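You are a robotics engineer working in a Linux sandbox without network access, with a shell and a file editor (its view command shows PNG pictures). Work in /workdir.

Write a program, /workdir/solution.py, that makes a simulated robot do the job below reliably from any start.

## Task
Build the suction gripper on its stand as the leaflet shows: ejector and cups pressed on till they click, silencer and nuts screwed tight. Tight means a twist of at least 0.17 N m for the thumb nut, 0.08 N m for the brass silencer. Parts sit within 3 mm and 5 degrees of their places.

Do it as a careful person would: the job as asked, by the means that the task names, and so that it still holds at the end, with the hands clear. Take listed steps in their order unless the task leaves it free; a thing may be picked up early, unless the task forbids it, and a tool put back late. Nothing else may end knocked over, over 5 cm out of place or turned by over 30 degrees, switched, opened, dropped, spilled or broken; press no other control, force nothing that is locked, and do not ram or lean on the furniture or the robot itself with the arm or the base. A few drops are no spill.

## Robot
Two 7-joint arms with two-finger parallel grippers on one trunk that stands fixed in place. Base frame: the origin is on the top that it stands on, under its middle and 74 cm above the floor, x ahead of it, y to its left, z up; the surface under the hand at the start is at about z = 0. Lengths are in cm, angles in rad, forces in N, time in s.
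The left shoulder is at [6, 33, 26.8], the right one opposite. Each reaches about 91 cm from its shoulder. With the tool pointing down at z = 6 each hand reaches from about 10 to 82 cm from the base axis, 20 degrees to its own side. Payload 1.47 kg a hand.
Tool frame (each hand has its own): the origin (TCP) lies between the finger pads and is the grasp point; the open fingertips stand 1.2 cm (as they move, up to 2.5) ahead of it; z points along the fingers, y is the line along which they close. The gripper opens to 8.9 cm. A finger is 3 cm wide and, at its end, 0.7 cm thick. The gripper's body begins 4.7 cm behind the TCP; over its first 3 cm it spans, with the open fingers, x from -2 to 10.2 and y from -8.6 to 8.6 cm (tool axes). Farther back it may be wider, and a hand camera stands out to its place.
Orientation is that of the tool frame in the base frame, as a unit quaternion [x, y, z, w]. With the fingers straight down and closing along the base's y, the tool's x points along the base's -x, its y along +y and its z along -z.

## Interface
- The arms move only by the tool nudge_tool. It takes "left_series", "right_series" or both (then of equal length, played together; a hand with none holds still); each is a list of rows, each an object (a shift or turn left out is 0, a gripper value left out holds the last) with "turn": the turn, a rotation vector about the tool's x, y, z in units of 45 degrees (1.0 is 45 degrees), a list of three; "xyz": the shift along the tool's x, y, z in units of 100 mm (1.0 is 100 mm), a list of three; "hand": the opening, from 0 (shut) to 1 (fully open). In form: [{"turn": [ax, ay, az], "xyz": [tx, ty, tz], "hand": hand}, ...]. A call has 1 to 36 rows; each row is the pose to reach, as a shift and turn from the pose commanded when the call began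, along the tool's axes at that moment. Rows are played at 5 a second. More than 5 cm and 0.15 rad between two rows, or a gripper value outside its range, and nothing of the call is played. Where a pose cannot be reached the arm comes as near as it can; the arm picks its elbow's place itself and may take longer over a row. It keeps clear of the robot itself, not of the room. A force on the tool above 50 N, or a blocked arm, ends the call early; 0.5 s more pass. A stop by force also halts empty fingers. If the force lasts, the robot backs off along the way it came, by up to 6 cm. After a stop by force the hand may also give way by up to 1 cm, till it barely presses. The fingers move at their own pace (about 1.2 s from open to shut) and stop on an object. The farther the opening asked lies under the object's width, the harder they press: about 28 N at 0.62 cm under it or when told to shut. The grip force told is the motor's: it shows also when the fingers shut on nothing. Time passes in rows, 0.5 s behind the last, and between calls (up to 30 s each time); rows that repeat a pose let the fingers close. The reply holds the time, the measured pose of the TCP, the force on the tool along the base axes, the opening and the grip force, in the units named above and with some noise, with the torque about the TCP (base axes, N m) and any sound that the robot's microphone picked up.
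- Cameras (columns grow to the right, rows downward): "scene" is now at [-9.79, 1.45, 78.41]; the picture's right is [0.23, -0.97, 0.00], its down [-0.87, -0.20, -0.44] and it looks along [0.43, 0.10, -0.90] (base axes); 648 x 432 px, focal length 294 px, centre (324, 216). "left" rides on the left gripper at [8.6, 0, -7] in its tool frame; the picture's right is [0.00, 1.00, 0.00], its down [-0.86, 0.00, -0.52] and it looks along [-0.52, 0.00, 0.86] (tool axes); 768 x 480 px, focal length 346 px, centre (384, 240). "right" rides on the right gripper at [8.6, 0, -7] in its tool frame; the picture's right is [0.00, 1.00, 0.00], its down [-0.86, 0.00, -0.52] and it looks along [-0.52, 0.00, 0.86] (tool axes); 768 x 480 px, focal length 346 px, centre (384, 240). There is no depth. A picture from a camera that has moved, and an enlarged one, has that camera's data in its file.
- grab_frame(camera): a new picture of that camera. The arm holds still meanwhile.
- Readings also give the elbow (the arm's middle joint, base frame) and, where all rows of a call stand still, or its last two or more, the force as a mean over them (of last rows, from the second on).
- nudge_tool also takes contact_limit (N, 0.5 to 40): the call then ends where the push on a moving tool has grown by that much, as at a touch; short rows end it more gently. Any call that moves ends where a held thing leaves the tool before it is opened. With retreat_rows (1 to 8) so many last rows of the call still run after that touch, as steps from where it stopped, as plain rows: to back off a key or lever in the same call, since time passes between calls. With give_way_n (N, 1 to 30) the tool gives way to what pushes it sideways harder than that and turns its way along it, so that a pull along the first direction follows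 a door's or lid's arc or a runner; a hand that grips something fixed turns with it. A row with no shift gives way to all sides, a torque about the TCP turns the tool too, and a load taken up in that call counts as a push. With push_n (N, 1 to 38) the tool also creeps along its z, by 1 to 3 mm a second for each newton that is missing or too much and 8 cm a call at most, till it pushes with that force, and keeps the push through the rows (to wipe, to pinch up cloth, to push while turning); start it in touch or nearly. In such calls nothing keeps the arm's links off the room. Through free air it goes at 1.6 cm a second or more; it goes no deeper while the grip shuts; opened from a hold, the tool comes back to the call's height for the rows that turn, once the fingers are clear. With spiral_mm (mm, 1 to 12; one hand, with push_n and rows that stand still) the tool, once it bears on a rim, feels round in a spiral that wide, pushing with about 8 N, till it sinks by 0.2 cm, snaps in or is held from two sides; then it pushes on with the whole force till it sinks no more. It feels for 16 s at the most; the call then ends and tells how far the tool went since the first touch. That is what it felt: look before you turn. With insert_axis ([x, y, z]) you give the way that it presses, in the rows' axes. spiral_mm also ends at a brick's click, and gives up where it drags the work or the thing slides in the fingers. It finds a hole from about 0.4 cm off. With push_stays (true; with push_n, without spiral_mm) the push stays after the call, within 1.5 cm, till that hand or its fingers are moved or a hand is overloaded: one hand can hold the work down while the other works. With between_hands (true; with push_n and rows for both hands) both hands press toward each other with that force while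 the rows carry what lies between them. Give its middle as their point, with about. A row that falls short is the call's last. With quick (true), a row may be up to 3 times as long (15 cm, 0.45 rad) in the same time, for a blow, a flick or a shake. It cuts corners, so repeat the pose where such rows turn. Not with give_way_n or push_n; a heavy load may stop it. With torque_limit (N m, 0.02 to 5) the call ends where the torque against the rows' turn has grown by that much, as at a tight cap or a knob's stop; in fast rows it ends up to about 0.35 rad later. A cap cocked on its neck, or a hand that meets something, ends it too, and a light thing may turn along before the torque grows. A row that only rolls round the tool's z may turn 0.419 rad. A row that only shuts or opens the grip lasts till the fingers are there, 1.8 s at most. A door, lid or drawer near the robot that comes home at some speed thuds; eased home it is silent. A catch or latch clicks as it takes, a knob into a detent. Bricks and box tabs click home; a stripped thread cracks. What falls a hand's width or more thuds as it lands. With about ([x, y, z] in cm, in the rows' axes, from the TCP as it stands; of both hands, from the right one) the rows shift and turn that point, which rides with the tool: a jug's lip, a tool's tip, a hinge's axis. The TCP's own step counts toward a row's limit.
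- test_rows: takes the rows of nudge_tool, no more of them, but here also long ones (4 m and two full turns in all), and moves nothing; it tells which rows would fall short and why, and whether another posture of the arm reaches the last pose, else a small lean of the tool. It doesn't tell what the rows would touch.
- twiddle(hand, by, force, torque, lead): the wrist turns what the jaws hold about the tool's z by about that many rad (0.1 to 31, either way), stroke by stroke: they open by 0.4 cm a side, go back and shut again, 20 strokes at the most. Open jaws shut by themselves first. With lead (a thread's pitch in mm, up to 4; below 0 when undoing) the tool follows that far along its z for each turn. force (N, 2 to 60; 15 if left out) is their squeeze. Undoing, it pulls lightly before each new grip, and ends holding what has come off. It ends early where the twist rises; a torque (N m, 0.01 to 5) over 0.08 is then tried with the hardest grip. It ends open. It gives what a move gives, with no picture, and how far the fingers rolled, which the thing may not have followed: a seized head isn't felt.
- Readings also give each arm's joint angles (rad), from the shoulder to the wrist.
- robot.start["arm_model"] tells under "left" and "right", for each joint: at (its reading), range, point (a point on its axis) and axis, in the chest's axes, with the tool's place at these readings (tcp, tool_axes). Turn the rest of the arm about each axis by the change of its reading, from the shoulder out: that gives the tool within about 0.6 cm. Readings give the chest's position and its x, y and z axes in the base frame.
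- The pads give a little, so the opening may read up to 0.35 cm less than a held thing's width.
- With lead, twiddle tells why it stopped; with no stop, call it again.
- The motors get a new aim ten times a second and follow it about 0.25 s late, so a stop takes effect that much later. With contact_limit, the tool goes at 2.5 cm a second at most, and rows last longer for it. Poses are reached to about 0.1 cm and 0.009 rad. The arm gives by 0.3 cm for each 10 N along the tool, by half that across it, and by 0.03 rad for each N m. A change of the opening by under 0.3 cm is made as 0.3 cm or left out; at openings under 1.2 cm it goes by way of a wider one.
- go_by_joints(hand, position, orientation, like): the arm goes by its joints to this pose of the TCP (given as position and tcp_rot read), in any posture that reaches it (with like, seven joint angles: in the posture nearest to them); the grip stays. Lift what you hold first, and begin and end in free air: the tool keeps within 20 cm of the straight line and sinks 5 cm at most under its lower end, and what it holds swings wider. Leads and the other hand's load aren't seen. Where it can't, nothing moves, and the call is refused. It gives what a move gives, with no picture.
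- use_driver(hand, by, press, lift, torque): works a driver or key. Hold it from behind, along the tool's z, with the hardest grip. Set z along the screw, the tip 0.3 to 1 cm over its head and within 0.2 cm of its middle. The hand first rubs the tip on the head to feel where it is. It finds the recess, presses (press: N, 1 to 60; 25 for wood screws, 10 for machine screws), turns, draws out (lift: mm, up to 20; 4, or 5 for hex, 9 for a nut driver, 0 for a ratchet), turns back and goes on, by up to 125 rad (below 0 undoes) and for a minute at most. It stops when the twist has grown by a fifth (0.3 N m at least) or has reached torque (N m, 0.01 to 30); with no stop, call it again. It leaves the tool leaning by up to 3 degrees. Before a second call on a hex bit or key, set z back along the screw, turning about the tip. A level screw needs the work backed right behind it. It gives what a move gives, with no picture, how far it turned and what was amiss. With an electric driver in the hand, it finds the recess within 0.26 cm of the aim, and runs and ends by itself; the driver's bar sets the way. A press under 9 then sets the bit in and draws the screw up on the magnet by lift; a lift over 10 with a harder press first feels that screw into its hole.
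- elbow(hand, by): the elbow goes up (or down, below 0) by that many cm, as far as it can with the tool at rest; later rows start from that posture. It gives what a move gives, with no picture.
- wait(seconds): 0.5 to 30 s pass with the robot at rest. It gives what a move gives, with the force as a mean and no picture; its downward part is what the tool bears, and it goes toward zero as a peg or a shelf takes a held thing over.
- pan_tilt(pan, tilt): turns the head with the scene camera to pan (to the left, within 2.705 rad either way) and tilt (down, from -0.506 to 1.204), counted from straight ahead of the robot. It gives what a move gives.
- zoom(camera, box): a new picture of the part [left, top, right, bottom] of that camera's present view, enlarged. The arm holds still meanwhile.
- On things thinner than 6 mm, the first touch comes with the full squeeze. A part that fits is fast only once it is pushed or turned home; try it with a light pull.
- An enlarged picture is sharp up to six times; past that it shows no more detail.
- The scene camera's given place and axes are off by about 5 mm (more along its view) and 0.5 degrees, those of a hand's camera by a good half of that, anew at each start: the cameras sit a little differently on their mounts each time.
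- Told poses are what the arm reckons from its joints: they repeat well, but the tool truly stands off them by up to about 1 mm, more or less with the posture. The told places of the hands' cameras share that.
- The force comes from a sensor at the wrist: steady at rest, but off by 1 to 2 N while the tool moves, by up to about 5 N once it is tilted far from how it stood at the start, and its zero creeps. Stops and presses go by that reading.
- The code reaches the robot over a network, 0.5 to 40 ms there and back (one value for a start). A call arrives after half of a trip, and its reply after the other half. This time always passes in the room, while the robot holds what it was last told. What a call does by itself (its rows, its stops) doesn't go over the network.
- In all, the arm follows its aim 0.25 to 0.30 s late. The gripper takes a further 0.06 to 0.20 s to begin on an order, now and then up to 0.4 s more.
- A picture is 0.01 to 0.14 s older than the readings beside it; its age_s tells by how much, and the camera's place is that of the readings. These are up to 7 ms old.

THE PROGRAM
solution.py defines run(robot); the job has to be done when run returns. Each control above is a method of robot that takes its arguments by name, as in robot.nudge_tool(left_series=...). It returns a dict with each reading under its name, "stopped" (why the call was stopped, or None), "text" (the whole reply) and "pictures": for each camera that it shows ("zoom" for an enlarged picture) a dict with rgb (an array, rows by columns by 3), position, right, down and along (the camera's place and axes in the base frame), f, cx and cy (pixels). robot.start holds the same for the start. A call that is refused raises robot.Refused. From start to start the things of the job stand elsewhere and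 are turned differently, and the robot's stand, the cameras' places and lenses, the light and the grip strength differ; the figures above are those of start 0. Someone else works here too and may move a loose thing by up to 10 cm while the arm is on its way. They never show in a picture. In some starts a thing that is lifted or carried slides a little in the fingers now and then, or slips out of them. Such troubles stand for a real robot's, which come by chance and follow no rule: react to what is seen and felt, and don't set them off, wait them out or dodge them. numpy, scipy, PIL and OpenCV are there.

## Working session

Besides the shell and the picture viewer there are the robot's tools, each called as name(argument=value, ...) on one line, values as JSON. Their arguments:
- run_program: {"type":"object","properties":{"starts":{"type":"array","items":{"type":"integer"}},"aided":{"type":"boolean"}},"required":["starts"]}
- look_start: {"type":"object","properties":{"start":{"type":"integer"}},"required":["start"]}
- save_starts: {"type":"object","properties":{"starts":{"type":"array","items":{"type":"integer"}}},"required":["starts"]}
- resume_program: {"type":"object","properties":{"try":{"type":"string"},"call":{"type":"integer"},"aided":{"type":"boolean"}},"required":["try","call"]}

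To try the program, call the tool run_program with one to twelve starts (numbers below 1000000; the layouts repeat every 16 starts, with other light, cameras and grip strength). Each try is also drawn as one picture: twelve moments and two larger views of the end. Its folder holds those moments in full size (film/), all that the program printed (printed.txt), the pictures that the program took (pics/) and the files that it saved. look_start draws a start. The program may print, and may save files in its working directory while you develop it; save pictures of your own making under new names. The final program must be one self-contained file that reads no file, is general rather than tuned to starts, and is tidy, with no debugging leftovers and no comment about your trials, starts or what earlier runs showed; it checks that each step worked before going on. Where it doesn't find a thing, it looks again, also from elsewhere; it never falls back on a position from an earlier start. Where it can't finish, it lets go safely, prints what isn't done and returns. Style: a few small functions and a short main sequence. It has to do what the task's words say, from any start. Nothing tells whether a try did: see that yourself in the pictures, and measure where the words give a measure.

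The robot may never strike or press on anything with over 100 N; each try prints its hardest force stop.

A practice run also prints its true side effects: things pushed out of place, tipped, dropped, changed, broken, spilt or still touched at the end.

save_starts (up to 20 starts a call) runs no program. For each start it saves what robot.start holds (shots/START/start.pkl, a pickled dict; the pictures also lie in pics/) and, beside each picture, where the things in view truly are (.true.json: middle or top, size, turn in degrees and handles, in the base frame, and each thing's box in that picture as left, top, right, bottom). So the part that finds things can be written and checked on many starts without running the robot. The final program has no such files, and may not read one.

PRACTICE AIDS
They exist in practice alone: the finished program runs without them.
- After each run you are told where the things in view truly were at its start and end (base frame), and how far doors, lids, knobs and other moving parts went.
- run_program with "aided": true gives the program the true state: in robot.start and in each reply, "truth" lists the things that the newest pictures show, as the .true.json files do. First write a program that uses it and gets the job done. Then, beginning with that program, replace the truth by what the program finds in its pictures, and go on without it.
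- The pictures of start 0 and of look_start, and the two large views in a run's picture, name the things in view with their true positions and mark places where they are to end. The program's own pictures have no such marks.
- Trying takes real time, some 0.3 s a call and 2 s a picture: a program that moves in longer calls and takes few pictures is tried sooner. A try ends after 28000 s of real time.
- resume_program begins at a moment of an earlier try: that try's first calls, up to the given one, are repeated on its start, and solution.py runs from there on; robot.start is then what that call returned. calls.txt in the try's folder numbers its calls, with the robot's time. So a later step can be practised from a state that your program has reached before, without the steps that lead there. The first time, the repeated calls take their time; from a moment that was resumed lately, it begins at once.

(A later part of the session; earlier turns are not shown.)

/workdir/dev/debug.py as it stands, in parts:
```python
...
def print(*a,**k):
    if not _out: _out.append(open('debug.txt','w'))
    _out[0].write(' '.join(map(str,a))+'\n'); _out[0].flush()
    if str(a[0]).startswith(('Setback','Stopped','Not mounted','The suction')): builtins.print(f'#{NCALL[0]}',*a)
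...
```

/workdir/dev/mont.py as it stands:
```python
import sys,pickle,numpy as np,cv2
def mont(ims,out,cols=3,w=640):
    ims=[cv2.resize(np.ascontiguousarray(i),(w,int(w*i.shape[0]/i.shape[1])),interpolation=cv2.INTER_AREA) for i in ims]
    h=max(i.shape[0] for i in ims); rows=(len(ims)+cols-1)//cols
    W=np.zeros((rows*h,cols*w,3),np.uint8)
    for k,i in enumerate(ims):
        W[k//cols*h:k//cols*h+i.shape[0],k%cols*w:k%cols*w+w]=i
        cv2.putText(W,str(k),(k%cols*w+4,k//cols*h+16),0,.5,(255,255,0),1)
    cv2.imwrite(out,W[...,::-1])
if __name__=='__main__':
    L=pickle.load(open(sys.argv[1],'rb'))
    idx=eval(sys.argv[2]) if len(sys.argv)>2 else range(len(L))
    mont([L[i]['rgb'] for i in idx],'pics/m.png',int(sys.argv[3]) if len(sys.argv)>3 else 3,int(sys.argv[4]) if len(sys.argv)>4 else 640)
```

run_program(starts=[4,8,9,11,12,13,14,15])

```text
start 4: the program ran to its end; ended at 63 s after 36 calls; force stops 0; side effects: none; picture: runs/018_start4/film.png
truly, at the start (base frame, cm): cup arm middle [47.5, 13.7, 2.6], turned -111.0 degrees; cup arm middle [37.2, 43.1, 2.6], turned 87.0 degrees; thumb nut middle [51.4, 25.2, 0.8], turned 67.0 degrees; suction cup middle [51.1, 5.1, 1.1], turned -162.0 degrees; suction cup middle [44.3, 3.6, 1.1], turned 7.0 degrees; thumb nut middle [34.5, 26.3, 0.8], turned 20.0 degrees; suction cup middle [20.8, 16.1, 1.1], turned -21.0 degrees; suction cup middle [20.2, 4.0, 1.1], turned -35.0 degrees; vacuum ejector middle [29.1, -19.3, 1.6], turned -166.0 degrees; brass silencer middle [41.1, -2.9, 1.6], turned 113.0 degrees; cup holder middle [36.9, -10.1, 0.7], turned -76.0 degrees; leaflet middle [66.0, 6.5, 13.3], turned -93.0 degrees
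truly, at the end (base frame, cm): cup arm middle [47.5, 13.7, 2.6], turned -111.0 degrees; cup arm middle [37.2, 43.1, 2.6], turned 87.0 degrees; thumb nut middle [51.4, 25.2, 0.8], turned 67.0 degrees; suction cup middle [51.1, 5.1, 1.1], turned -162.0 degrees; suction cup middle [44.3, 3.6, 1.1], turned 7.0 degrees; thumb nut middle [34.5, 26.3, 0.8], turned 20.0 degrees; suction cup middle [20.8, 16.1, 1.1], turned -21.0 degrees; suction cup middle [20.2, 4.0, 1.1], turned -35.0 degrees; vacuum ejector middle [29.1, -19.3, 1.6], turned -166.0 degrees; brass silencer middle [41.1, -2.9, 1.6], turned 113.0 degrees; cup holder middle [36.9, -10.1, 0.7], turned -76.0 degrees; leaflet middle [66.0, 6.5, 13.3], turned -93.0 degrees

start 8: the program ran to its end; ended at 59 s after 36 calls; force stops 0; side effects: none; picture: runs/018_start8/film.png
truly, at the start (base frame, cm): cup arm middle [34.8, 28.9, 2.6], turned -75.0 degrees; cup arm middle [18.0, 21.3, 2.6], turned -86.0 degrees; thumb nut middle [20.5, -1.6, 0.8], turned 29.0 degrees; suction cup middle [35.0, -23.1, 1.9], turned 128.0 degrees; suction cup middle [31.6, 17.1, 1.1], turned -106.0 degrees; thumb nut middle [33.9, 41.7, 0.8], turned 79.0 degrees; suction cup middle [44.8, -2.7, 1.1], turned 159.0 degrees; suction cup middle [45.6, -10.6, 1.1], turned -121.0 degrees; vacuum ejector middle [16.7, -11.0, 1.1], turned 29.0 degrees; brass silencer middle [37.6, 17.7, 0.8], turned -162.0 degrees; leaflet middle [60.4, 13.0, 13.3], turned -91.0 degrees; cup holder middle [32.0, -17.5, 0.7], turned -90.0 degrees
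truly, at the end (base frame, cm): cup arm middle [34.8, 28.9, 2.6], turned -75.0 degrees; cup arm middle [18.0, 21.3, 2.6], turned -86.0 degrees; thumb nut middle [20.5, -1.6, 0.8], turned 29.0 degrees; suction cup middle [35.0, -23.1, 1.9], turned 128.0 degrees; suction cup middle [31.6, 17.1, 1.1], turned -106.0 degrees; thumb nut middle [33.9, 41.7, 0.8], turned 79.0 degrees; suction cup middle [44.8, -2.7, 1.1], turned 159.0 degrees; suction cup middle [45.6, -10.6, 1.1], turned -121.0 degrees; vacuum ejector middle [16.7, -11.0, 1.1], turned 29.0 degrees; brass silencer middle [37.6, 17.7, 0.8], turned -162.0 degrees; cup holder middle [32.0, -17.5, 0.7], turned -90.0 degrees; leaflet middle [60.4, 13.0, 13.3], turned -91.0 degrees

start 9: the program ran to its end; ended at 62 s after 36 calls; force stops 0; side effects: none; picture: runs/018_start9/film.png
truly, at the start (base frame, cm): cup arm middle [44.5, 12.8, 2.6], turned 148.0 degrees; cup arm middle [31.2, 34.8, 2.6], turned 35.0 degrees; thumb nut middle [51.9, 14.5, 0.8], turned -69.0 degrees; suction cup middle [29.4, -18.1, 1.9], turned 27.0 degrees; suction cup middle [27.4, 22.4, 1.1], turned 86.0 degrees; thumb nut middle [52.5, 30.1, 0.8], turned 43.0 degrees; suction cup middle [24.3, 2.9, 1.1], turned 68.0 degrees; suction cup middle [31.3, -10.1, 1.9], turned -147.0 degrees; vacuum ejector middle [21.8, -24.8, 1.1], turned 146.0 degrees; brass silencer middle [45.0, 0.8, 0.8], turned -65.0 degrees; cup holder middle [37.0, -12.5, 0.7], turned -90.0 degrees; leaflet middle [65.6, 6.6, 13.3], turned -90.0 degrees
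truly, at the end (base frame, cm): cup arm middle [44.5, 12.8, 2.6], turned 148.0 degrees; cup arm middle [31.2, 34.8, 2.6], turned 35.0 degrees; thumb nut middle [51.9, 14.5, 0.8], turned -69.0 degrees; suction cup middle [29.4, -18.1, 1.9], turned 27.0 degrees; suction cup middle [27.4, 22.4, 1.1], turned 86.0 degrees; thumb nut middle [52.5, 30.1, 0.8], turned 43.0 degrees; suction cup middle [24.3, 2.9, 1.1], turned 68.0 degrees; suction cup middle [31.3, -10.1, 1.9], turned -147.0 degrees; vacuum ejector middle [21.8, -24.8, 1.1], turned 146.0 degrees; brass silencer middle [45.0, 0.8, 0.8], turned -65.0 degrees; cup holder middle [37.0, -12.5, 0.7], turned -90.0 degrees; leaflet middle [65.6, 6.6, 13.3], turned -90.0 degrees

start 11: the program ran to its end; ended at 57 s after 36 calls; force stops 0; side effects: none; picture: runs/018_start11/film.png
truly, at the start (base frame, cm): cup arm middle [32.3, 8.0, 2.6], turned 121.0 degrees; cup arm middle [22.9, -10.3, 2.6], turned -167.0 degrees; thumb nut middle [26.6, 17.5, 0.8], turned -158.0 degrees; suction cup middle [23.2, -31.4, 1.1], turned 116.0 degrees; suction cup middle [41.0, -9.5, 1.1], turned -49.0 degrees; thumb nut middle [18.6, 12.9, 0.8], turned -150.0 degrees; suction cup middle [13.7, 2.8, 1.1], turned -32.0 degrees; suction cup middle [30.8, -23.2, 1.9], turned 7.0 degrees; vacuum ejector middle [35.3, -40.8, 1.2], turned -56.0 degrees; brass silencer middle [39.1, -14.7, 0.8], turned -71.0 degrees; leaflet middle [55.8, 7.1, 13.3], turned -85.0 degrees; cup holder middle [35.4, -29.8, 0.7], turned -72.0 degrees
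truly, at the end (base frame, cm): cup arm middle [32.3, 8.0, 2.6], turned 121.0 degrees; cup arm middle [22.9, -10.3, 2.6], turned -167.0 degrees; thumb nut middle [26.6, 17.5, 0.8], turned -158.0 degrees; suction cup middle [23.2, -31.4, 1.1], turned 116.0 degrees; suction cup middle [41.0, -9.5, 1.1], turned -49.0 degrees; thumb nut middle [18.6, 12.9, 0.8], turned -150.0 degrees; suction cup middle [13.7, 2.8, 1.1], turned -32.0 degrees; suction cup middle [30.8, -23.2, 1.9], turned 7.0 degrees; vacuum ejector middle [35.3, -40.8, 1.2], turned -56.0 degrees; brass silencer middle [39.1, -14.7, 0.8], turned -71.0 degrees; leaflet middle [55.8, 7.1, 13.3], turned -85.0 degrees; cup holder middle [35.4, -29.8, 0.7], turned -72.0 degrees

start 12: the program crashed; ended at 38 s after 22 calls; force stops 0; side effects: none; picture: runs/018_start12/film.png
truly, at the start (base frame, cm): cup arm middle [20.9, 8.8, 2.6], turned -11.0 degrees; cup arm middle [49.9, 33.6, 2.6], turned 75.0 degrees; thumb nut middle [40.3, 30.2, 0.8], turned -157.0 degrees; suction cup middle [29.7, -5.8, 1.1], turned -120.0 degrees; suction cup middle [33.0, 16.7, 1.1], turned -9.0 degrees; thumb nut middle [34.3, 29.1, 0.8], turned -60.0 degrees; suction cup middle [26.4, -26.7, 1.1], turned -84.0 degrees; suction cup middle [50.3, -26.2, 1.1], turned -26.0 degrees; vacuum ejector middle [20.8, -15.5, 1.1], turned 124.0 degrees; brass silencer middle [47.5, 0.4, 0.8], turned -149.0 degrees; cup holder middle [37.0, -17.5, 0.7], turned -90.0 degrees; leaflet middle [65.8, 4.9, 13.3], turned -86.0 degrees
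truly, at the end (base frame, cm): cup arm middle [20.9, 8.8, 2.6], turned -11.0 degrees; cup arm middle [49.9, 33.6, 2.6], turned 75.0 degrees; thumb nut middle [40.3, 30.2, 0.8], turned -157.0 degrees; suction cup middle [29.7, -5.8, 1.1], turned -120.0 degrees; suction cup middle [33.0, 16.7, 1.1], turned -9.0 degrees; thumb nut middle [34.3, 29.1, 0.8], turned -60.0 degrees; suction cup middle [26.4, -26.7, 1.1], turned -84.0 degrees; suction cup middle [50.3, -26.2, 1.1], turned -26.0 degrees; vacuum ejector middle [20.8, -15.5, 1.1], turned 124.0 degrees; brass silencer middle [47.5, 0.4, 0.8], turned -149.0 degrees; cup holder middle [37.0, -17.5, 0.7], turned -90.0 degrees; leaflet middle [65.8, 4.9, 13.3], turned -86.0 degrees
  return _methods._mean(a, axis=axis, dtype=dtype,
  ret = um.true_divide(
Traceback (most recent call last):
  File "solution.py", line 1536, in run
    bench=Bench(robot); BENCH[0]=bench; get_to_know(bench); snapshot(bench,leaflet_steps())
                                        ~~~~~~~~~~~^^^^^^^
  File "solution.py", line 1140, in get_to_know
    calibrate(hand.camera, views, bench.stand, [1, 1, 0.003, 3e-4, 3e-4, 0.05] + [0.3] * 3 + [0.006] * 3, 0.45)
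    ~~~~~~~~~^^^^^^^^^^^^^^^^^^^^^^^^^^^^^^^^^^^^^^^^^^^^^^^^^^^^^^^^^^^^^^^^^^^^^^^^^^^^^^^^^^^^^^^^^^^^^^^^^^
  File "solution.py", line 1479, in w
    try: r=f(*a,**k)
           ~^^^^^^^^
  File "solution.py", line 1089, in calibrate
    raise Trouble(f"the {camera.name} camera does not see the stand")
<run_path>.Trouble: the left camera does not see the stand

start 13: the program ran to its end; ended at 62 s after 36 calls; force stops 0; side effects: none; picture: runs/018_start13/film.png
truly, at the start (base frame, cm): cup arm middle [7.4, 16.2, 2.6], turned -21.0 degrees; cup arm middle [37.6, 40.1, 2.6], turned -70.0 degrees; thumb nut middle [44.4, 11.4, 0.8], turned 45.0 degrees; suction cup middle [40.8, -2.6, 1.1], turned -79.0 degrees; suction cup middle [12.6, -18.6, 1.1], turned 69.0 degrees; thumb nut middle [41.5, 4.0, 0.8], turned -45.0 degrees; suction cup middle [33.7, -10.4, 1.9], turned 143.0 degrees; suction cup middle [20.3, 9.4, 1.1], turned -162.0 degrees; vacuum ejector middle [27.1, -12.4, 1.6], turned -169.0 degrees; brass silencer middle [14.5, -11.5, 0.8], turned 153.0 degrees; cup holder middle [38.3, -15.1, 0.7], turned -79.0 degrees; leaflet middle [62.8, 19.2, 13.3], turned -84.0 degrees
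truly, at the end (base frame, cm): cup arm middle [7.4, 16.2, 2.6], turned -21.0 degrees; cup arm middle [37.6, 40.1, 2.6], turned -70.0 degrees; thumb nut middle [44.4, 11.4, 0.8], turned 45.0 degrees; suction cup middle [40.8, -2.6, 1.1], turned -79.0 degrees; suction cup middle [12.6, -18.6, 1.1], turned 69.0 degrees; thumb nut middle [41.5, 4.0, 0.8], turned -45.0 degrees; suction cup middle [33.7, -10.4, 1.9], turned 143.0 degrees; suction cup middle [20.3, 9.4, 1.1], turned -162.0 degrees; vacuum ejector middle [27.1, -12.4, 1.6], turned -169.0 degrees; brass silencer middle [14.5, -11.5, 0.8], turned 153.0 degrees; cup holder middle [38.3, -15.1, 0.7], turned -79.0 degrees; leaflet middle [62.8, 19.2, 13.3], turned -84.0 degrees

start 14: the program ran to its end; ended at 59 s after 36 calls; force stops 0; side effects: none; picture: runs/018_start14/film.png
truly, at the start (base frame, cm): cup arm middle [33.9, 23.5, 2.6], turned -87.0 degrees; cup arm middle [38.8, 18.4, 2.6], turned 97.0 degrees; thumb nut middle [22.6, -2.6, 0.8], turned 150.0 degrees; suction cup middle [23.6, -7.6, 1.1], turned 174.0 degrees; suction cup middle [27.7, 6.9, 1.1], turned -131.0 degrees; thumb nut middle [50.5, 4.3, 0.8], turned 59.0 degrees; suction cup middle [41.1, -22.8, 1.9], turned -58.0 degrees; suction cup middle [49.2, -22.5, 1.1], turned -140.0 degrees; vacuum ejector middle [14.3, -10.6, 1.1], turned 168.0 degrees; brass silencer middle [34.5, 7.6, 0.8], turned -41.0 degrees; cup holder middle [36.7, -26.9, 0.7], turned -89.0 degrees; leaflet middle [67.2, -1.2, 13.3], turned -82.0 degrees
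truly, at the end (base frame, cm): cup arm middle [33.9, 23.5, 2.6], turned -87.0 degrees; cup arm middle [38.8, 18.4, 2.6], turned 97.0 degrees; thumb nut middle [22.6, -2.6, 0.8], turned 150.0 degrees; suction cup middle [23.6, -7.6, 1.1], turned 174.0 degrees; suction cup middle [27.7, 6.9, 1.1], turned -131.0 degrees; thumb nut middle [50.5, 4.3, 0.8], turned 59.0 degrees; suction cup middle [41.1, -22.8, 1.9], turned -58.0 degrees; suction cup middle [49.2, -22.5, 1.1], turned -140.0 degrees; vacuum ejector middle [14.3, -10.6, 1.1], turned 168.0 degrees; brass silencer middle [34.5, 7.6, 0.8], turned -41.0 degrees; cup holder middle [36.7, -26.9, 0.7], turned -89.0 degrees; leaflet middle [67.2, -1.2, 13.3], turned -82.0 degrees

start 15: the program ran to its end; ended at 59 s after 36 calls; force stops 0; side effects: none; picture: runs/018_start15/film.png
truly, at the start (base frame, cm): cup arm middle [39.3, 13.6, 2.6], turned -82.0 degrees; cup arm middle [49.6, 27.9, 2.6], turned -179.0 degrees; thumb nut middle [26.7, 11.3, 0.8], turned 14.0 degrees; suction cup middle [50.3, -9.5, 1.1], turned 25.0 degrees; suction cup middle [49.6, -1.2, 1.1], turned -81.0 degrees; thumb nut middle [44.5, 27.1, 0.8], turned 135.0 degrees; suction cup middle [24.5, -8.9, 1.1], turned 155.0 degrees; suction cup middle [43.1, -6.5, 1.1], turned 128.0 degrees; vacuum ejector middle [46.8, -31.6, 1.5], turned -1.0 degrees; brass silencer middle [34.9, -42.3, 0.8], turned -56.0 degrees; cup holder middle [36.1, -25.1, 0.7], turned -91.0 degrees; leaflet middle [66.3, -2.3, 13.3], turned -93.0 degrees
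truly, at the end (base frame, cm): cup arm middle [39.3, 13.6, 2.6], turned -82.0 degrees; cup arm middle [49.6, 27.9, 2.6], turned -179.0 degrees; thumb nut middle [26.7, 11.3, 0.8], turned 14.0 degrees; suction cup middle [50.3, -9.5, 1.1], turned 25.0 degrees; suction cup middle [49.6, -1.2, 1.1], turned -81.0 degrees; thumb nut middle [44.5, 27.1, 0.8], turned 135.0 degrees; suction cup middle [24.5, -8.9, 1.1], turned 155.0 degrees; suction cup middle [43.1, -6.5, 1.1], turned 128.0 degrees; vacuum ejector middle [46.8, -31.6, 1.5], turned -1.0 degrees; brass silencer middle [34.9, -42.3, 0.8], turned -56.0 degrees; cup holder middle [36.1, -25.1, 0.7], turned -91.0 degrees; leaflet middle [66.3, -2.3, 13.3], turned -93.0 degrees
```

```bash
cd /workdir; for s in 4 8 9 11 13 14 15; do echo "== $s"; grep "^find\|^calib" runs/018_start$s/debug.txt | grep -v "holder\|scene" | cut -c1-170; done; python3 - <<'EOF'
import sys,glob,cv2,numpy as np
sys.path.insert(0,'dev')
from mont import mont
fs=sorted(glob.glob('runs/018_start12/pics/000_*.png')); print(fs)
ims=[cv2.imread(f)[...,::-1] for f in fs]; mont(ims,'pics/m.png',3,640)
for im in ims: print(np.median(im[:160].reshape(-1,3),0))
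EOF
```

```text
== 4
find: leaflet 2.3 [66.7  7.6 13.2] t90; 0.3 [85.  84.5 13.3] t90 (4.8s)
find: stand 5.0 [35.4 15.8  4.4] t0; 0.3 [66.5 -5.5  4.3] t0 (4.3s)
calibrate: left n4 mount [ 0.25 -0.15  0.11] [-0.2  0.2 -0.1] stand [35.06 14.85  0.  ] yaw -179.9 tilt 0.0 share 0.52 (0.4s)
calibrate: right n4 mount [-0.16 -0.1   0.64] [ 0.3 -0.2  0.5] stand [34.87 15.04  0.  ] yaw 179.7 tilt 0.0 share 0.58 (0.4s)
find: cup arm 4.8 [36.9 43.1  2.6] t0; 4.3 [47.3 13.7  2.5] t0; 1.7 [44.2 12.3  1.7] t92 (4.0s)
find: suction cup 7.1 [20.6 16.2  1.1] t0; 6.8 [50.9  5.2  1.1] t0; 6.7 [44.1  3.7  1.1] t0; 6.5 [20.1  4.1  1.1] t0 (7.4s)
find: silencer 4.0 [41.  -2.8  1.6] t90 (3.4s)
find: thumb nut 10.2 [34.3 26.4  0.7] t0; 10.0 [51.1 25.2  0.7] t1; 4.1 [ 28.1 -19.9   1.2] t90 (4.1s)
find: ejector 6.6 [ 29.3 -19.5   1.9] t87; 0.8 [43.9 14.4  1.2] t168 (12.9s)
== 8
find: leaflet 1.5 [62.5 12.  13.3] t90; 0.4 [ 49.  -28.9  13.3] t90 (4.6s)
find: stand 4.2 [30.   4.5  4.4] t0; 0.0 [60.9 -0.5  4.4] t0 (3.7s)
calibrate: left n4 mount [ 0.09 -0.06  0.08] [ 0.   0.  -0.3] stand [29.98  5.04  0.  ] yaw -179.9 tilt 0.0 share 0.57 (0.4s)
calibrate: right n4 mount [ 0.13 -0.09 -0.14] [-0.1  0.1 -0. ] stand [30.02  4.96  0.  ] yaw 180.0 tilt 0.0 share 0.53 (0.4s)
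find: cup arm 4.6 [18.  21.4  2.6] t0; 4.2 [34.8 29.   2.6] t1; 1.3 [18.  19.5  0.7] t92 (5.1s)
find: suction cup 8.5 [ 45.7 -10.6   1.1] t1; 8.5 [44.9 -2.6  1.1] t0; 8.2 [ 35.  -23.1   1.9] t0; 6.9 [31.7 17.2  1.1] t1 (9.8s)
find: silencer 4.5 [37.6 17.8  0.8] t90 (1.6s)
find: thumb nut 10.4 [34.  42.   0.7] t0; 10.0 [20.5 -1.6  0.8] t0; 4.1 [54.4 33.9  1.2] t90 (3.4s)
find: ejector 7.4 [ 16.7 -11.    1.1] t90; 1.7 [53.7 34.6  1.2] t168 (10.4s)
== 9
find: leaflet 2.0 [65.5  7.4 13.3] t90; 0.2 [ 90.3 -75.2  13.3] t90 (4.5s)
find: stand 4.4 [33.9 10.8  4.4] t0 (4.1s)
calibrate: left n4 mount [-0.16  0.1  -0.05] [0.2 0.1 0.1] stand [34.89  9.95  0.  ] yaw 179.9 tilt 0.0 share 0.56 (0.4s)
calibrate: right n4 mount [ 0.16 -0.19  0.04] [-0.2 -0.3  0.5] stand [35.06 10.03  0.  ] yaw 179.8 tilt 0.0 share 0.56 (0.4s)
find: cup arm 4.7 [31.3 34.8  2.6] t1; 3.7 [44.6 12.8  2.6] t1; 1.7 [29.7 33.8  0.8] t88 (7.3s)
find: suction cup 7.8 [ 31.4 -10.1   1.9] t0; 7.7 [ 29.4 -18.1   1.9] t0; 6.5 [27.5 22.4  1.1] t0; 6.1 [24.4  3.   1.1] t0 (9.5s)
find: silencer 5.2 [45.2  0.8  0.8] t90 (3.3s)
find: thumb nut 10.1 [52.4 30.1  0.7] t0; 9.2 [52.1 14.6  0.7] t0; 2.9 [58.6 27.5  1.2] t90 (2.6s)
find: ejector 7.0 [ 21.8 -24.8   1.1] t90; 1.5 [59.  27.5  1.2] t168 (10.2s)
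== 11
find: leaflet 2.2 [55.9  6.2 13.3] t90; 0.3 [ 48.3 -35.1  13.3] t90 (3.8s)
find: stand 4.0 [30.1 -5.9  4.4] t0 (3.4s)
calibrate: left n4 mount [ 0.05 -0.05 -0.58] [ 0.3  0.1 -0.6] stand [29.93 -4.96  0.  ] yaw 0.4 tilt 0.0 share 0.52 (0.4s)
calibrate: right n4 mount [ 0.43 -0.41  0.69] [-0.1 -0.1 -0. ] stand [30.02 -4.98  0.  ] yaw -0.3 tilt 0.0 share 0.58 (0.4s)
find: cup arm 5.2 [ 22.9 -10.3   2.6] t1; 4.0 [32.3  8.1  2.6] t0; 2.3 [ 20.9 -10.6   0.8] t94 (6.9s)
find: suction cup 8.1 [ 30.7 -23.2   1.9] t0; 7.5 [41.3 -9.4  1.1] t0; 7.0 [ 23.4 -31.3   1.1] t179; 5.6 [14.   2.9  1.1] t0 (8.4s)
find: silencer 5.2 [ 39.4 -14.7   0.8] t91; 0.1 [28.7  5.6  1.4] t0 (2.2s)
find: thumb nut 9.5 [26.6 17.6  0.7] t0; 8.3 [18.7 13.   0.7] t0; 5.1 [ 36.5 -40.3   1.2] t90 (3.9s)
find: ejector 7.5 [ 35.1 -40.7   1.2] t167; 1.8 [23.  -6.8  1.1] t90 (13.7s)
== 13
find: leaflet 2.4 [61.9 19.5 13.2] t90; 0.7 [ 85.7 -71.3  13.3] t90 (4.5s)
find: stand 5.5 [29.2 10.2  4.4] t0 (4.3s)
calibrate: left n4 mount [-0.08 -0.05 -0.08] [-0.1 -0.2 -0.2] stand [29.95  9.88  0.  ] yaw -179.8 tilt 0.0 share 0.51 (0.4s)
calibrate: right n4 mount [-0.    0.3   0.31] [-0.3 -0.2 -0.2] stand [29.97 10.01  0.  ] yaw -179.9 tilt 0.0 share 0.54 (0.4s)
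find: cup arm 4.9 [ 7.3 16.1  2.6] t1; 4.2 [37.5 40.   2.6] t1; 1.7 [36.7 41.8  0.7] t94 (4.1s)
find: suction cup 8.3 [ 33.8 -10.4   1.9] t0; 7.1 [ 12.5 -18.7   1.1] t0; 6.7 [40.9 -2.6  1.1] t180; 6.7 [20.2  9.4  1.1] t0 (9.3s)
find: silencer 4.4 [ 14.5 -11.5   0.8] t90; -0.3 [ 5.7 11.4  1.4] t180 (2.7s)
find: thumb nut 9.9 [44.5 11.5  0.7] t0; 9.9 [41.6  4.   0.7] t0; 4.9 [ 28.2 -12.7   1.2] t90 (3.8s)
find: ejector 6.1 [ 26.9 -12.5   1.6] t89; 2.0 [34.3 38.5  1.2] t168 (12.6s)
== 14
find: leaflet 2.4 [67.2 -1.  13.3] t90; 0.4 [ 91.9 -82.1  13.3] t90 (5.1s)
find: stand 3.9 [35.  -5.   4.4] t0; -0.4 [ 34.9 -29.4   4.4] t0 (4.2s)
calibrate: left n4 mount [ 0.08 -0.08  0.08] [ 0.3 -0.3 -0.3] stand [35.01 -4.96  0.  ] yaw -0.5 tilt 0.0 share 0.51 (0.4s)
calibrate: right n4 mount [ 0.1  -0.03  0.4 ] [ 0.1  0.3 -0.1] stand [34.88 -4.94  0.  ] yaw 0.3 tilt 0.0 share 0.61 (0.3s)
find: cup arm 4.1 [33.6 23.6  2.6] t0; 4.0 [38.5 18.5  2.6] t0; 1.0 [33.6 21.8  0.8] t90 (6.0s)
find: suction cup 8.5 [ 41.1 -22.6   1.9] t0; 7.8 [ 49.1 -22.1   1.1] t0; 7.6 [23.5 -7.3  1.1] t0; 6.8 [27.5  6.9  1.1] t0 (9.1s)
find: silencer 5.4 [34.4  7.6  0.8] t90 (2.5s)
find: thumb nut 10.1 [22.4 -2.4  0.7] t0; 10.0 [50.3  4.4  0.7] t0; 1.8 [12.5 -9.7  1.2] t90 (3.1s)
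find: ejector 7.5 [ 14.2 -10.6   1.1] t91; 1.5 [35.3 23.3  1.2] t168 (10.4s)
== 15
find: leaflet 1.9 [67.2 -2.7 13.3] t90; 0.4 [ 71.7 -83.   13.3] t90 (4.8s)
find: stand 4.7 [35.7 -0.6  4.4] t0 (3.6s)
calibrate: left n4 mount [0.06 0.11 0.69] [0.  0.1 0. ] stand [34.93  0.09  0.  ] yaw 179.8 tilt 0.0 share 0.52 (0.4s)
calibrate: right n4 mount [-0.07 -0.15  0.3 ] [-0.1 -0.4 -0.1] stand [34.98  0.05  0.  ] yaw 179.8 tilt 0.0 share 0.53 (0.4s)
find: cup arm 4.9 [49.6 28.   2.5] t0; 3.6 [39.3 13.6  2.6] t1; 1.5 [39.6 11.7  0.8] t93 (5.5s)
find: suction cup 6.5 [24.4 -8.8  1.1] t0; 6.4 [50.2 -9.4  1.1] t0; 6.4 [43.2 -6.5  1.1] t0; 6.4 [49.5 -1.2  1.1] t0 (8.7s)
find: silencer 5.5 [ 34.9 -42.3   0.8] t90; -0.3 [35.5 13.3  1.4] t180 (2.3s)
find: thumb nut 10.1 [44.5 27.2  0.7] t0; 7.8 [26.7 11.4  0.7] t0; 4.8 [ 46.1 -30.9   1.2] t90 (3.8s)
find: ejector 7.3 [ 46.9 -31.7   1.1] t91; 2.0 [60.3 19.1  1.2] t168 (13.2s)
['runs/018_start12/pics/000_left.png', 'runs/018_start12/pics/000_right.png', 'runs/018_start12/pics/000_scene.png']
[111. 140. 152.]
[183. 177. 169.]
[136. 140. 135.]
```

View /workdir/pics/m.png

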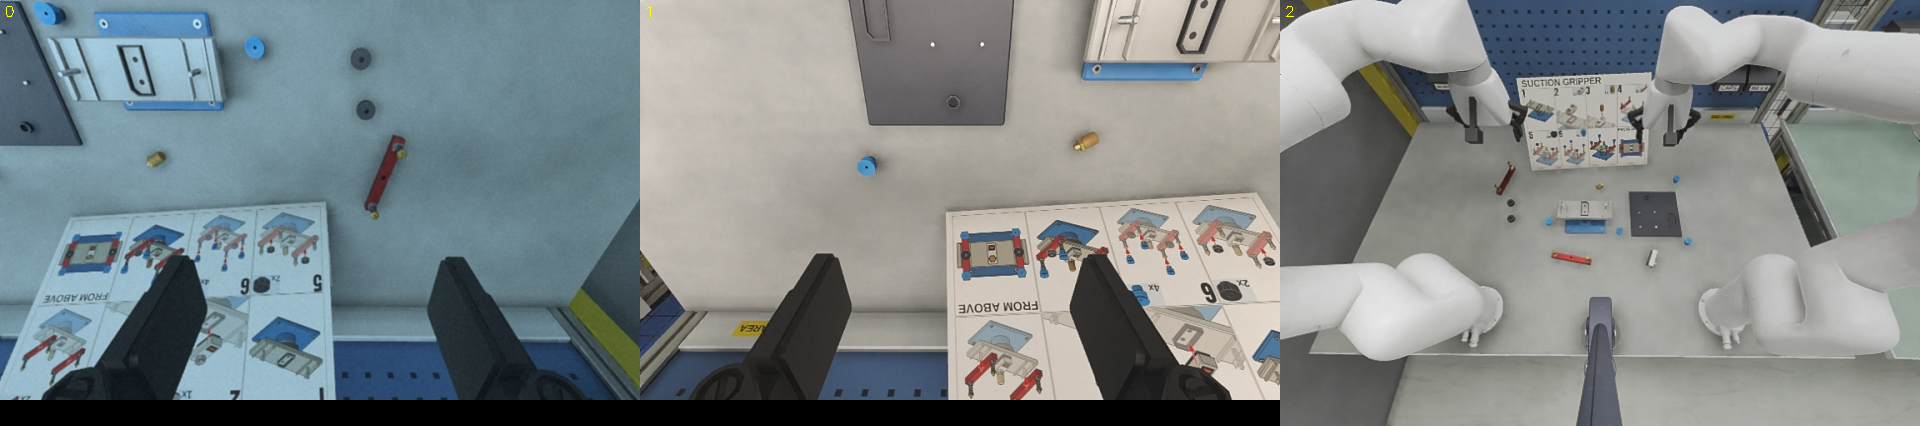

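```bash
cd /workdir/dev; wc -l *.py; cat s0_head.py s1_mesh.py s2_parts.py
```

```text
    74 base.py
    15 c0.py
     9 c1.py
     9 c10.py
    13 c2.py
    23 c3.py
    18 c4.py
    20 c5.py
    15 c6.py
    12 c7.py
    32 c8.py
    10 c9.py
    79 calib.py
    84 debug.py
    19 e1.py
    29 e2.py
    25 e3.py
    30 e4.py
    24 e5.py
    35 lib.py
    15 m1.py
    42 models0.py
    13 mont.py
    18 ortho.py
    65 s0_head.py
    95 s1_mesh.py
   129 s2_parts.py
   117 s3_view.py
   165 s4_find.py
   104 s5_arm.py
   133 s6_hand.py
   196 s7_plan.py
   278 s8_job.py
   165 s9_mount.py
    20 t1.py
    23 t2.py
    36 t3.py
    27 t4.py
    26 x1.py
    20 x2.py
     6 x3.py
     6 xa.py
  2274 total
"""Builds the suction gripper on its stand, in the leaflet's order.

Every part is found by fitting a model of its shape to the pictures. A part that does not stand
upright is passed from one hand to the other to turn it. Lengths are in cm; poses are 4 x 4 matrices.
"""
from copy import copy
from dataclasses import dataclass, replace
from itertools import product

import cv2
import numpy as np
from numpy.linalg import inv
from scipy.spatial.distance import cdist
from scipy.spatial.transform import Rotation

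X, Y, Z = np.eye(3)
HANDS = ("left", "right")


class Trouble(Exception):
    """A step did not work."""


class Refused(Trouble):
    """The robot would not make a move."""


class Lost(Trouble):
    """A part is no longer where it was thought to be."""


# ---------------------------------------------------------------- poses

def unit(v):
    return v / (np.linalg.norm(v, axis=-1, keepdims=True) + 1e-12)


def pose(at=(0, 0, 0), axes=np.eye(3)):
    T = np.eye(4)
    T[:3, :3], T[:3, 3] = axes, at
    return T


def turn(axis, degrees):
    return pose(axes=Rotation.from_rotvec(np.radians(degrees) * axis).as_matrix())


def step(v):
    """The pose of a shift v[:3] and a rotation vector v[3:]."""
    return pose(v[:3], cv2.Rodrigues(np.array(v[3:6], float))[0])


def between(A, B):
    """The shift and rotation vector that lead from A to B, in A's axes."""
    D = inv(A) @ B
    return np.r_[D[:3, 3], Rotation.from_matrix(D[:3, :3]).as_rotvec()]


def apply(T, points):
    return np.asarray(points) @ T[:3, :3].T + T[:3, 3]


def degrees_between(a, b):
    return np.degrees(np.arccos(np.clip(unit(a) @ unit(b), -1, 1)))


# ---------------------------------------------------------------- shapes

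BLUE, RED, BRASS, DARK, LIGHT, STEEL = range(6)


def disc(x=0.0, y=0.0, sides=24, phase=0.0):
    """An outline is its corners and the ways that they move as it grows."""
    a = (np.arange(sides) + phase) * 2 * np.pi / sides
    return np.tile([x, y], (sides, 1)), np.c_[np.cos(a), np.sin(a)]


def outline(corners):
    corners = np.array(corners, float)
    after = unit(np.roll(corners, -1, 0) - corners) @ [[0, -1], [1, 0]]
    before = np.roll(after, 1, 0)
    return corners, (after + before) / (1 + (after * before).sum(1, keepdims=True))


def rect(half_x, half_y, x=0.0, y=0.0, key=0.0):
    corners = [(half_x, half_y), (-half_x, half_y), (-half_x, -half_y)]
    corners += [(half_x - key, -half_y), (half_x, key - half_y)] if key else [(half_x, -half_y)]
    return outline(np.array(corners) + (x, y))


class Shape:
    """Triangles and edge points of pieces (outline, profile of (growth, z), colour[, colour on top])."""

    def __init__(self, pieces, spacing):
        triangles, colours, edges = [], [], []
        for (corners, ways), profile, *colour in pieces:
            rings = [np.c_[corners + grow * ways, np.full(len(ways), z)] for grow, z in profile]
            V = np.array([0 * rings[0] + rings[0].mean(0), *rings, 0 * rings[-1] + rings[-1].mean(0)])
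            W = np.roll(V, -1, 1)
            N = unit(np.cross(W[1:] - V[:-1], V[1:] - W[:-1]))
            bands = np.concatenate([np.stack([V[:-1], W[:-1], W[1:]], 2), np.stack([V[:-1], W[1:], V[1:]], 2)], 1)
            triangles.append(bands.reshape(-1, 3, 3))
            colours.append(np.repeat([colour[0]] * len(profile) + [colour[-1]], bands.shape[1]))
            edges.append(np.stack([V[1:-1], W[1:-1], N[:-1], N[1:]], 2).reshape(-1, 4, 3))
            edges.append(np.stack([V[1:-2], V[2:-1], np.roll(N, 1, 1)[1:-1], N[1:-1]], 2).reshape(-1, 4, 3))
        triangles, edges = np.concatenate(triangles), np.concatenate(edges)
        area = np.linalg.norm(np.cross(triangles[:, 1] - triangles[:, 0], triangles[:, 2] - triangles[:, 0]), axis=1)
        self.triangles, self.colours = triangles[area > 1e-6], np.concatenate(colours)[area > 1e-6]
        self.corners = np.unique(self.triangles.reshape(-1, 3), axis=0)
        self.middle = (self.corners.min(0) + self.corners.max(0)) / 2
        self.radius = np.linalg.norm(self.corners - self.middle, axis=1).max()
        self.mark_edges(edges, spacing)
        self.cloud = self.cover(max(0.3, 1.5 * spacing))

    def mark_edges(self, edges, spacing):
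        way = edges[:, 1] - edges[:, 0]
        length = np.linalg.norm(way, axis=1)
        counts = np.maximum(1, np.round(length / spacing)).astype(int)
        i = np.repeat(np.arange(len(edges)), counts)
        along = np.concatenate([(np.arange(n) + 0.5) / n for n in counts])
        self.points, self.tangents = edges[i, 0] + along[:, None] * way[i], unit(way)[i]
        self.lengths, self.normals = (length / counts)[i], edges[i, 2:]
        self.sharp = (self.normals[:, 0] * self.normals[:, 1]).sum(1) < 0.85

    def cover(self, spacing):
        """Points all over the surface, about that far apart."""
        points = [self.corners, self.points]
        for a, b, c in self.triangles:
            n = int(max(np.linalg.norm(b - a), np.linalg.norm(c - a)) / spacing * 1.5) + 2
            u, v = np.mgrid[:n, :n].reshape(2, -1, 1) / (n - 1)
            points.append((a + u * (b - a) + v * (c - a))[(u + v)[:, 0] <= 1])
        points = np.concatenate(points)
        return points[np.unique(np.floor(points / spacing), axis=0, return_index=True)[1]]

    def cast(self, T, rays):
        """Depth and colour where the camera's rays first meet the shape at T (camera frame); -1 for none."""
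        depth, colour = np.full(len(rays), np.inf), np.full(len(rays), -1)
        middle = apply(T, self.middle)
        near = np.nonzero(middle @ middle - (unit(rays) @ middle) ** 2 < self.radius ** 2)[0]
        if len(near):
            a, b, c = apply(T, self.triangles).transpose(1, 0, 2)
            normal = np.cross(b - a, c - a)
            offset = (normal * a).sum(1)
            front = np.nonzero(offset < 0)[0]
            sides = [np.cross(p[front], q[front]).T for p, q in ((a, b), (b, c), (c, a))]
            for some in np.array_split(near, len(near) // 1000 + 1):
                ray, face = np.nonzero(np.all([rays[some] @ side <= 0 for side in sides], axis=0))
                ray, face = some[ray], front[face]
                depths = offset[face] / (rays[ray] * normal[face]).sum(1)
                order = np.argsort(-depths)
                depth[ray[order]], colour[ray[order]] = depths[order], self.colours[face[order]]
        return depth, colour

    def edges_seen(self, T):
        """Indices of the outline and crease points that the camera sees."""
        facing = ((self.points - inv(T)[:3, 3])[:, None] * self.normals).sum(2) < 0
        i = np.nonzero(np.where(self.sharp, facing.any(1), facing[:, 0] != facing[:, 1]))[0]
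        p = apply(T, self.points[i])
        return i[self.cast(T, p / p[:, 2:])[0] > p[:, 2] - 0.04]


# ---------------------------------------------------------------- the kit (z up as built, z = 0 at the foot)

@dataclass(eq=False)
class Kind:
    name: str
    shape: Shape
    cue: int                # the colour by which it is first noticed
    rests: list             # the ways it can lie: (turn, the turn about z after which it looks the same)
    sure: float = 3         # the least score of a find that is believed
    cue_z: float = 1        # how high that colour shows
    floors: tuple = ()      # faces that parts may lie on: (half length, half width, height)
    count: int = 1
    turns: tuple = (0,)     # the turns about its own z that leave it the same
    top_grips: tuple = ()   # grips from above: (point between the pads, closing axes, width)
    low_grips: tuple = ()   # grips that leave room for a grip from above
    odd_grips: tuple = ()   # further grips that will do to carry it to a free place
    entry: float = 0        # how far it goes into or over its seat
    proud: float = 0        # how far it may stand above its place once it has entered
    give: float = 0         # how far it may squash in a grip
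    twist: float = 0        # the torque that it is screwed tight with
    push: float = 0         # the force that it is pressed home with


@dataclass(eq=False)
class Thing:
    kind: Kind
    T: np.ndarray
    loose: bool = True

    @property
    def middle(self):
        return apply(self.T, self.kind.shape.middle)

    @property
    def cloud(self):
        return apply(self.T, self.kind.shape.cloud)


PLATE_Z, STUD_Y, BAR_Z, BARB_X, COLLAR_Z, PORT_X, PORT_Z = 6.2, 6.4, 1.39, 5.0, 4.4, 1.3, 2.7
FLAT, ANY_TURN = np.eye(4), tuple(range(0, 360, 15))
ACROSS = [turn(Z, a)[:3, 1] for a in range(0, 180, 15)]

STAND = Kind("stand", Shape([
    (rect(5.5, 6.5), [(-0.3, 0), (0, 0.3), (0, 0.7), (-0.3, 1)], BLUE),
    (disc(), [(2.3, 1), (2.3, 4.2)], BLUE),
    (disc(), [(3.15, 4.2), (3.15, 5)], STEEL),
    (rect(3.2, 8.5), [(-0.2, 5), (0, 5.2), (0, 6), (-0.2, PLATE_Z)], STEEL),
    (rect(2.235, 0.935, key=0.52), [(0.24, PLATE_Z), (0.24, 6.8), (0, 6.8), (0, 6.201)], DARK, STEEL),
    *[(disc(s * 1.1), [(0.28, 6.202), (0.28, 6.204)], DARK) for s in (1, -1)],
    *[(disc(0, s * STUD_Y), [(0.3, PLATE_Z), (0.3, 8.6), (0.2, 8.7)], STEEL) for s in (1, -1)],
    *[(disc(s * 4.3, t * 5.3, 12), [(0.48, 1), (0.45, 1.15)], STEEL) for s, t in product((1, -1), repeat=2)],
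], 0.3), BLUE, [(FLAT, 360)], sure=1.5, cue_z=0.5, floors=[(5.5, 6.5, 1), (3.2, 8.5, PLATE_Z)])

HOLDER = Kind("holder", Shape([
    (rect(8.5, 8), [(0, 0), (0, 0.65), (-0.15, 0.8)], DARK),
    (disc(5.7, 2, 8, 0.5), [(0.78, 0.8), (0.78, 1.4), (0.55, 1.4), (0.55, 0.81)], DARK),
    (rect(2.28, 1, -2.75, -5.5, 0.55), [(0.2, 0.8), (0.2, 1.15), (0, 1.15), (0, 0.81)], DARK),
    *[(disc(x, y, 8), [(0.22, 0.8), (0.22, 1.25)], LIGHT) for x, y in product((-5.5, 0), (0, 5))],
], 0.4), DARK, [(FLAT, 360)], sure=1.5, floors=[(8.5, 8, 0.8)])

LEAFLET = Kind("leaflet", Shape([(outline([(-9, 0), (9, 0), (4.5, 26.5)]), [(0, -21), (0, 21)], STEEL)], 0.8),
               LIGHT, [(turn(X, 90), 360)], sure=0.6, cue_z=13)

EJECTOR = Kind("ejector", Shape([
    (rect(2.2, 0.9, key=0.5), [(-0.08, 0), (0, 0.08), (0, 0.65)], DARK),
    (rect(2.6, 1.1), [(-0.1, 0.65), (0, 0.75), (0, 1.95), (-0.1, 2.05)], LIGHT),
    (disc(PORT_X, 0, 8, 0.5), [(0.86, 2.05), (0.86, PORT_Z), (0.64, PORT_Z), (0.52, 2.56), (0.52, 2.06)], STEEL, DARK),
    (rect(0.7, 0.82, -1.5), [(0, 2.05), (0, 2.07)], DARK),
], 0.12), DARK, [(turn(axis, a), 360) for axis, a in ((X, 90), (X, -90), (X, 0), (Y, 90), (Y, -90), (Y, -168))], sure=3.5,
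    top_grips=[((x, 0, 1.55), [Y], 2.2) for x in (0, 0.9, -0.9)],
    low_grips=[((0, 0, 1.35), [X], 5.2), *[((x, 0, 1.35), [Y], 2.2) for x in (2, -2)]],
    odd_grips=[((-0.5, 0, 1.03), [Z], 2.7)], entry=0.6, proud=0.35, push=32)

SILENCER = Kind("silencer", Shape([
    (disc(), [(0.34, 0), (0.44, 0.1), (0.44, 0.6)], BRASS),
    (disc(sides=6), [(0.825, 0.6), (0.925, 0.7), (0.925, 1), (0.825, 1.1)], BRASS),
    (disc(), [(0.8, 1.1), (0.8, 2.6), (0.68, 2.8)], BRASS),
], 0.1), BRASS, [(turn(X, 90), 360), (turn(X, 180), 60), (FLAT, 60)], sure=2.5, turns=ANY_TURN,
    top_grips=[((0, 0, 2.3), ACROSS, 1.6)],
    low_grips=[((0, 0, 0.95), ACROSS, 1.85)],
    odd_grips=[((0, 0, 1.4), [Z], 2.8)], entry=0.6, proud=0.46, twist=0.12)

ARM = Kind("cup arm", Shape([
    (rect(6.1, 0.79), [(0, 0), (0, BAR_Z)], RED),
    (disc(), [(0.365, BAR_Z), (0.365, BAR_Z + 0.002)], DARK),
    *[piece for s in (1, -1) for piece in (
        (disc(s * BARB_X, sides=6), [(0.67, BAR_Z), (0.67, 1.77)], STEEL),
        (disc(s * BARB_X, sides=12), [(0.3, 1.77), (0.3, 4.15)], STEEL),
        (disc(s * BARB_X, sides=16), [(0.55, 4.15), (0.64, 4.23), (0.64, 4.32), (0.55, COLLAR_Z), (0.29, COLLAR_Z),
                                      (0.29, 4.92), (0.18, 5.1)], BRASS))],
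], 0.2), RED, [(FLAT, 180), (turn(X, 92), 360)], sure=2.5, count=2, turns=(0, 180),
    top_grips=[((x, 0, 1), [Y], 1.6) for x in (0, 1.5, -1.5, 3, -3, 4.5, -4.5)],
    low_grips=[((x, 0, 0.7), [Z], 1.4) for x in (2.6, -2.6)], entry=2.5, proud=0.2)

NUT = Kind("thumb nut", Shape([
    (disc(), [(0.33, 0.4), (0.33, 0), (0.69, 0), (0.69, 0.5), (1.205, 0.5), (1.205, 1.5), (0.33, 1.5), (0.33, 1)], DARK),
], 0.1), DARK, [(FLAT, 1), (turn(X, 180), 1), (turn(X, 90), 360)], sure=4, count=2, turns=ANY_TURN,
    top_grips=[((0, 0, 1.15), ACROSS, 2.4)],
    low_grips=[((0, 0, 0.05), ACROSS, 1.4)],
    odd_grips=[((0, 0, 0.75), [Z], 1.5)], entry=1.1, proud=0.8, twist=0.25)

CUP = Kind("suction cup", Shape([
    (disc(), [(0.3, 0.33), (0.43, 0), (0.69, 0), (0.69, 0.88), (1.055, 1.05), (0.78, 1.33), (1.055, 1.55), (0.78, 1.8),
              (1.11, 2.2), (0.19, 1.95), (0.19, 1.6)], BLUE, DARK),
], 0.1), BLUE, [(FLAT, 1), (turn(X, 180), 1), (turn(X, 88), 360), (turn(X, 70), 360)], sure=2.2, count=4, turns=ANY_TURN,
    top_grips=[((0, 0, 1.7), ACROSS, 2.2)],
    low_grips=[((0, 0, 0.4), ACROSS, 1.4)],
    odd_grips=[((0, 0, 1.1), [Z], 2.2)], entry=0.7, proud=0.5, give=0.8, push=25)

PARTS = (ARM, CUP, SILENCER, NUT, EJECTOR)      # the easiest to see first


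@dataclass(eq=False)
class Seat:
    """Where a part belongs, in the stand's frame; the guide is the seat of the part that it goes on."""
    kind: Kind
    T: np.ndarray
    guide: "Seat" = None
    part: Thing = None


def leaflet_steps():
    ejector = Seat(EJECTOR, pose(PLATE_Z * Z))
    silencer = Seat(SILENCER, ejector.T @ pose((PORT_X, 0, PORT_Z - SILENCER.entry)), ejector)
    arms = [Seat(ARM, pose((0, side * STUD_Y, PLATE_Z))) for side in (1, -1)]
    nuts = [Seat(NUT, arm.T @ pose(BAR_Z * Z)) for arm in arms]
    cups = [Seat(CUP, arm.T @ pose((end * BARB_X, 0, COLLAR_Z)), arm) for arm in arms for end in (1, -1)]
    return [ejector, silencer, *arms, *nuts, *cups]
```

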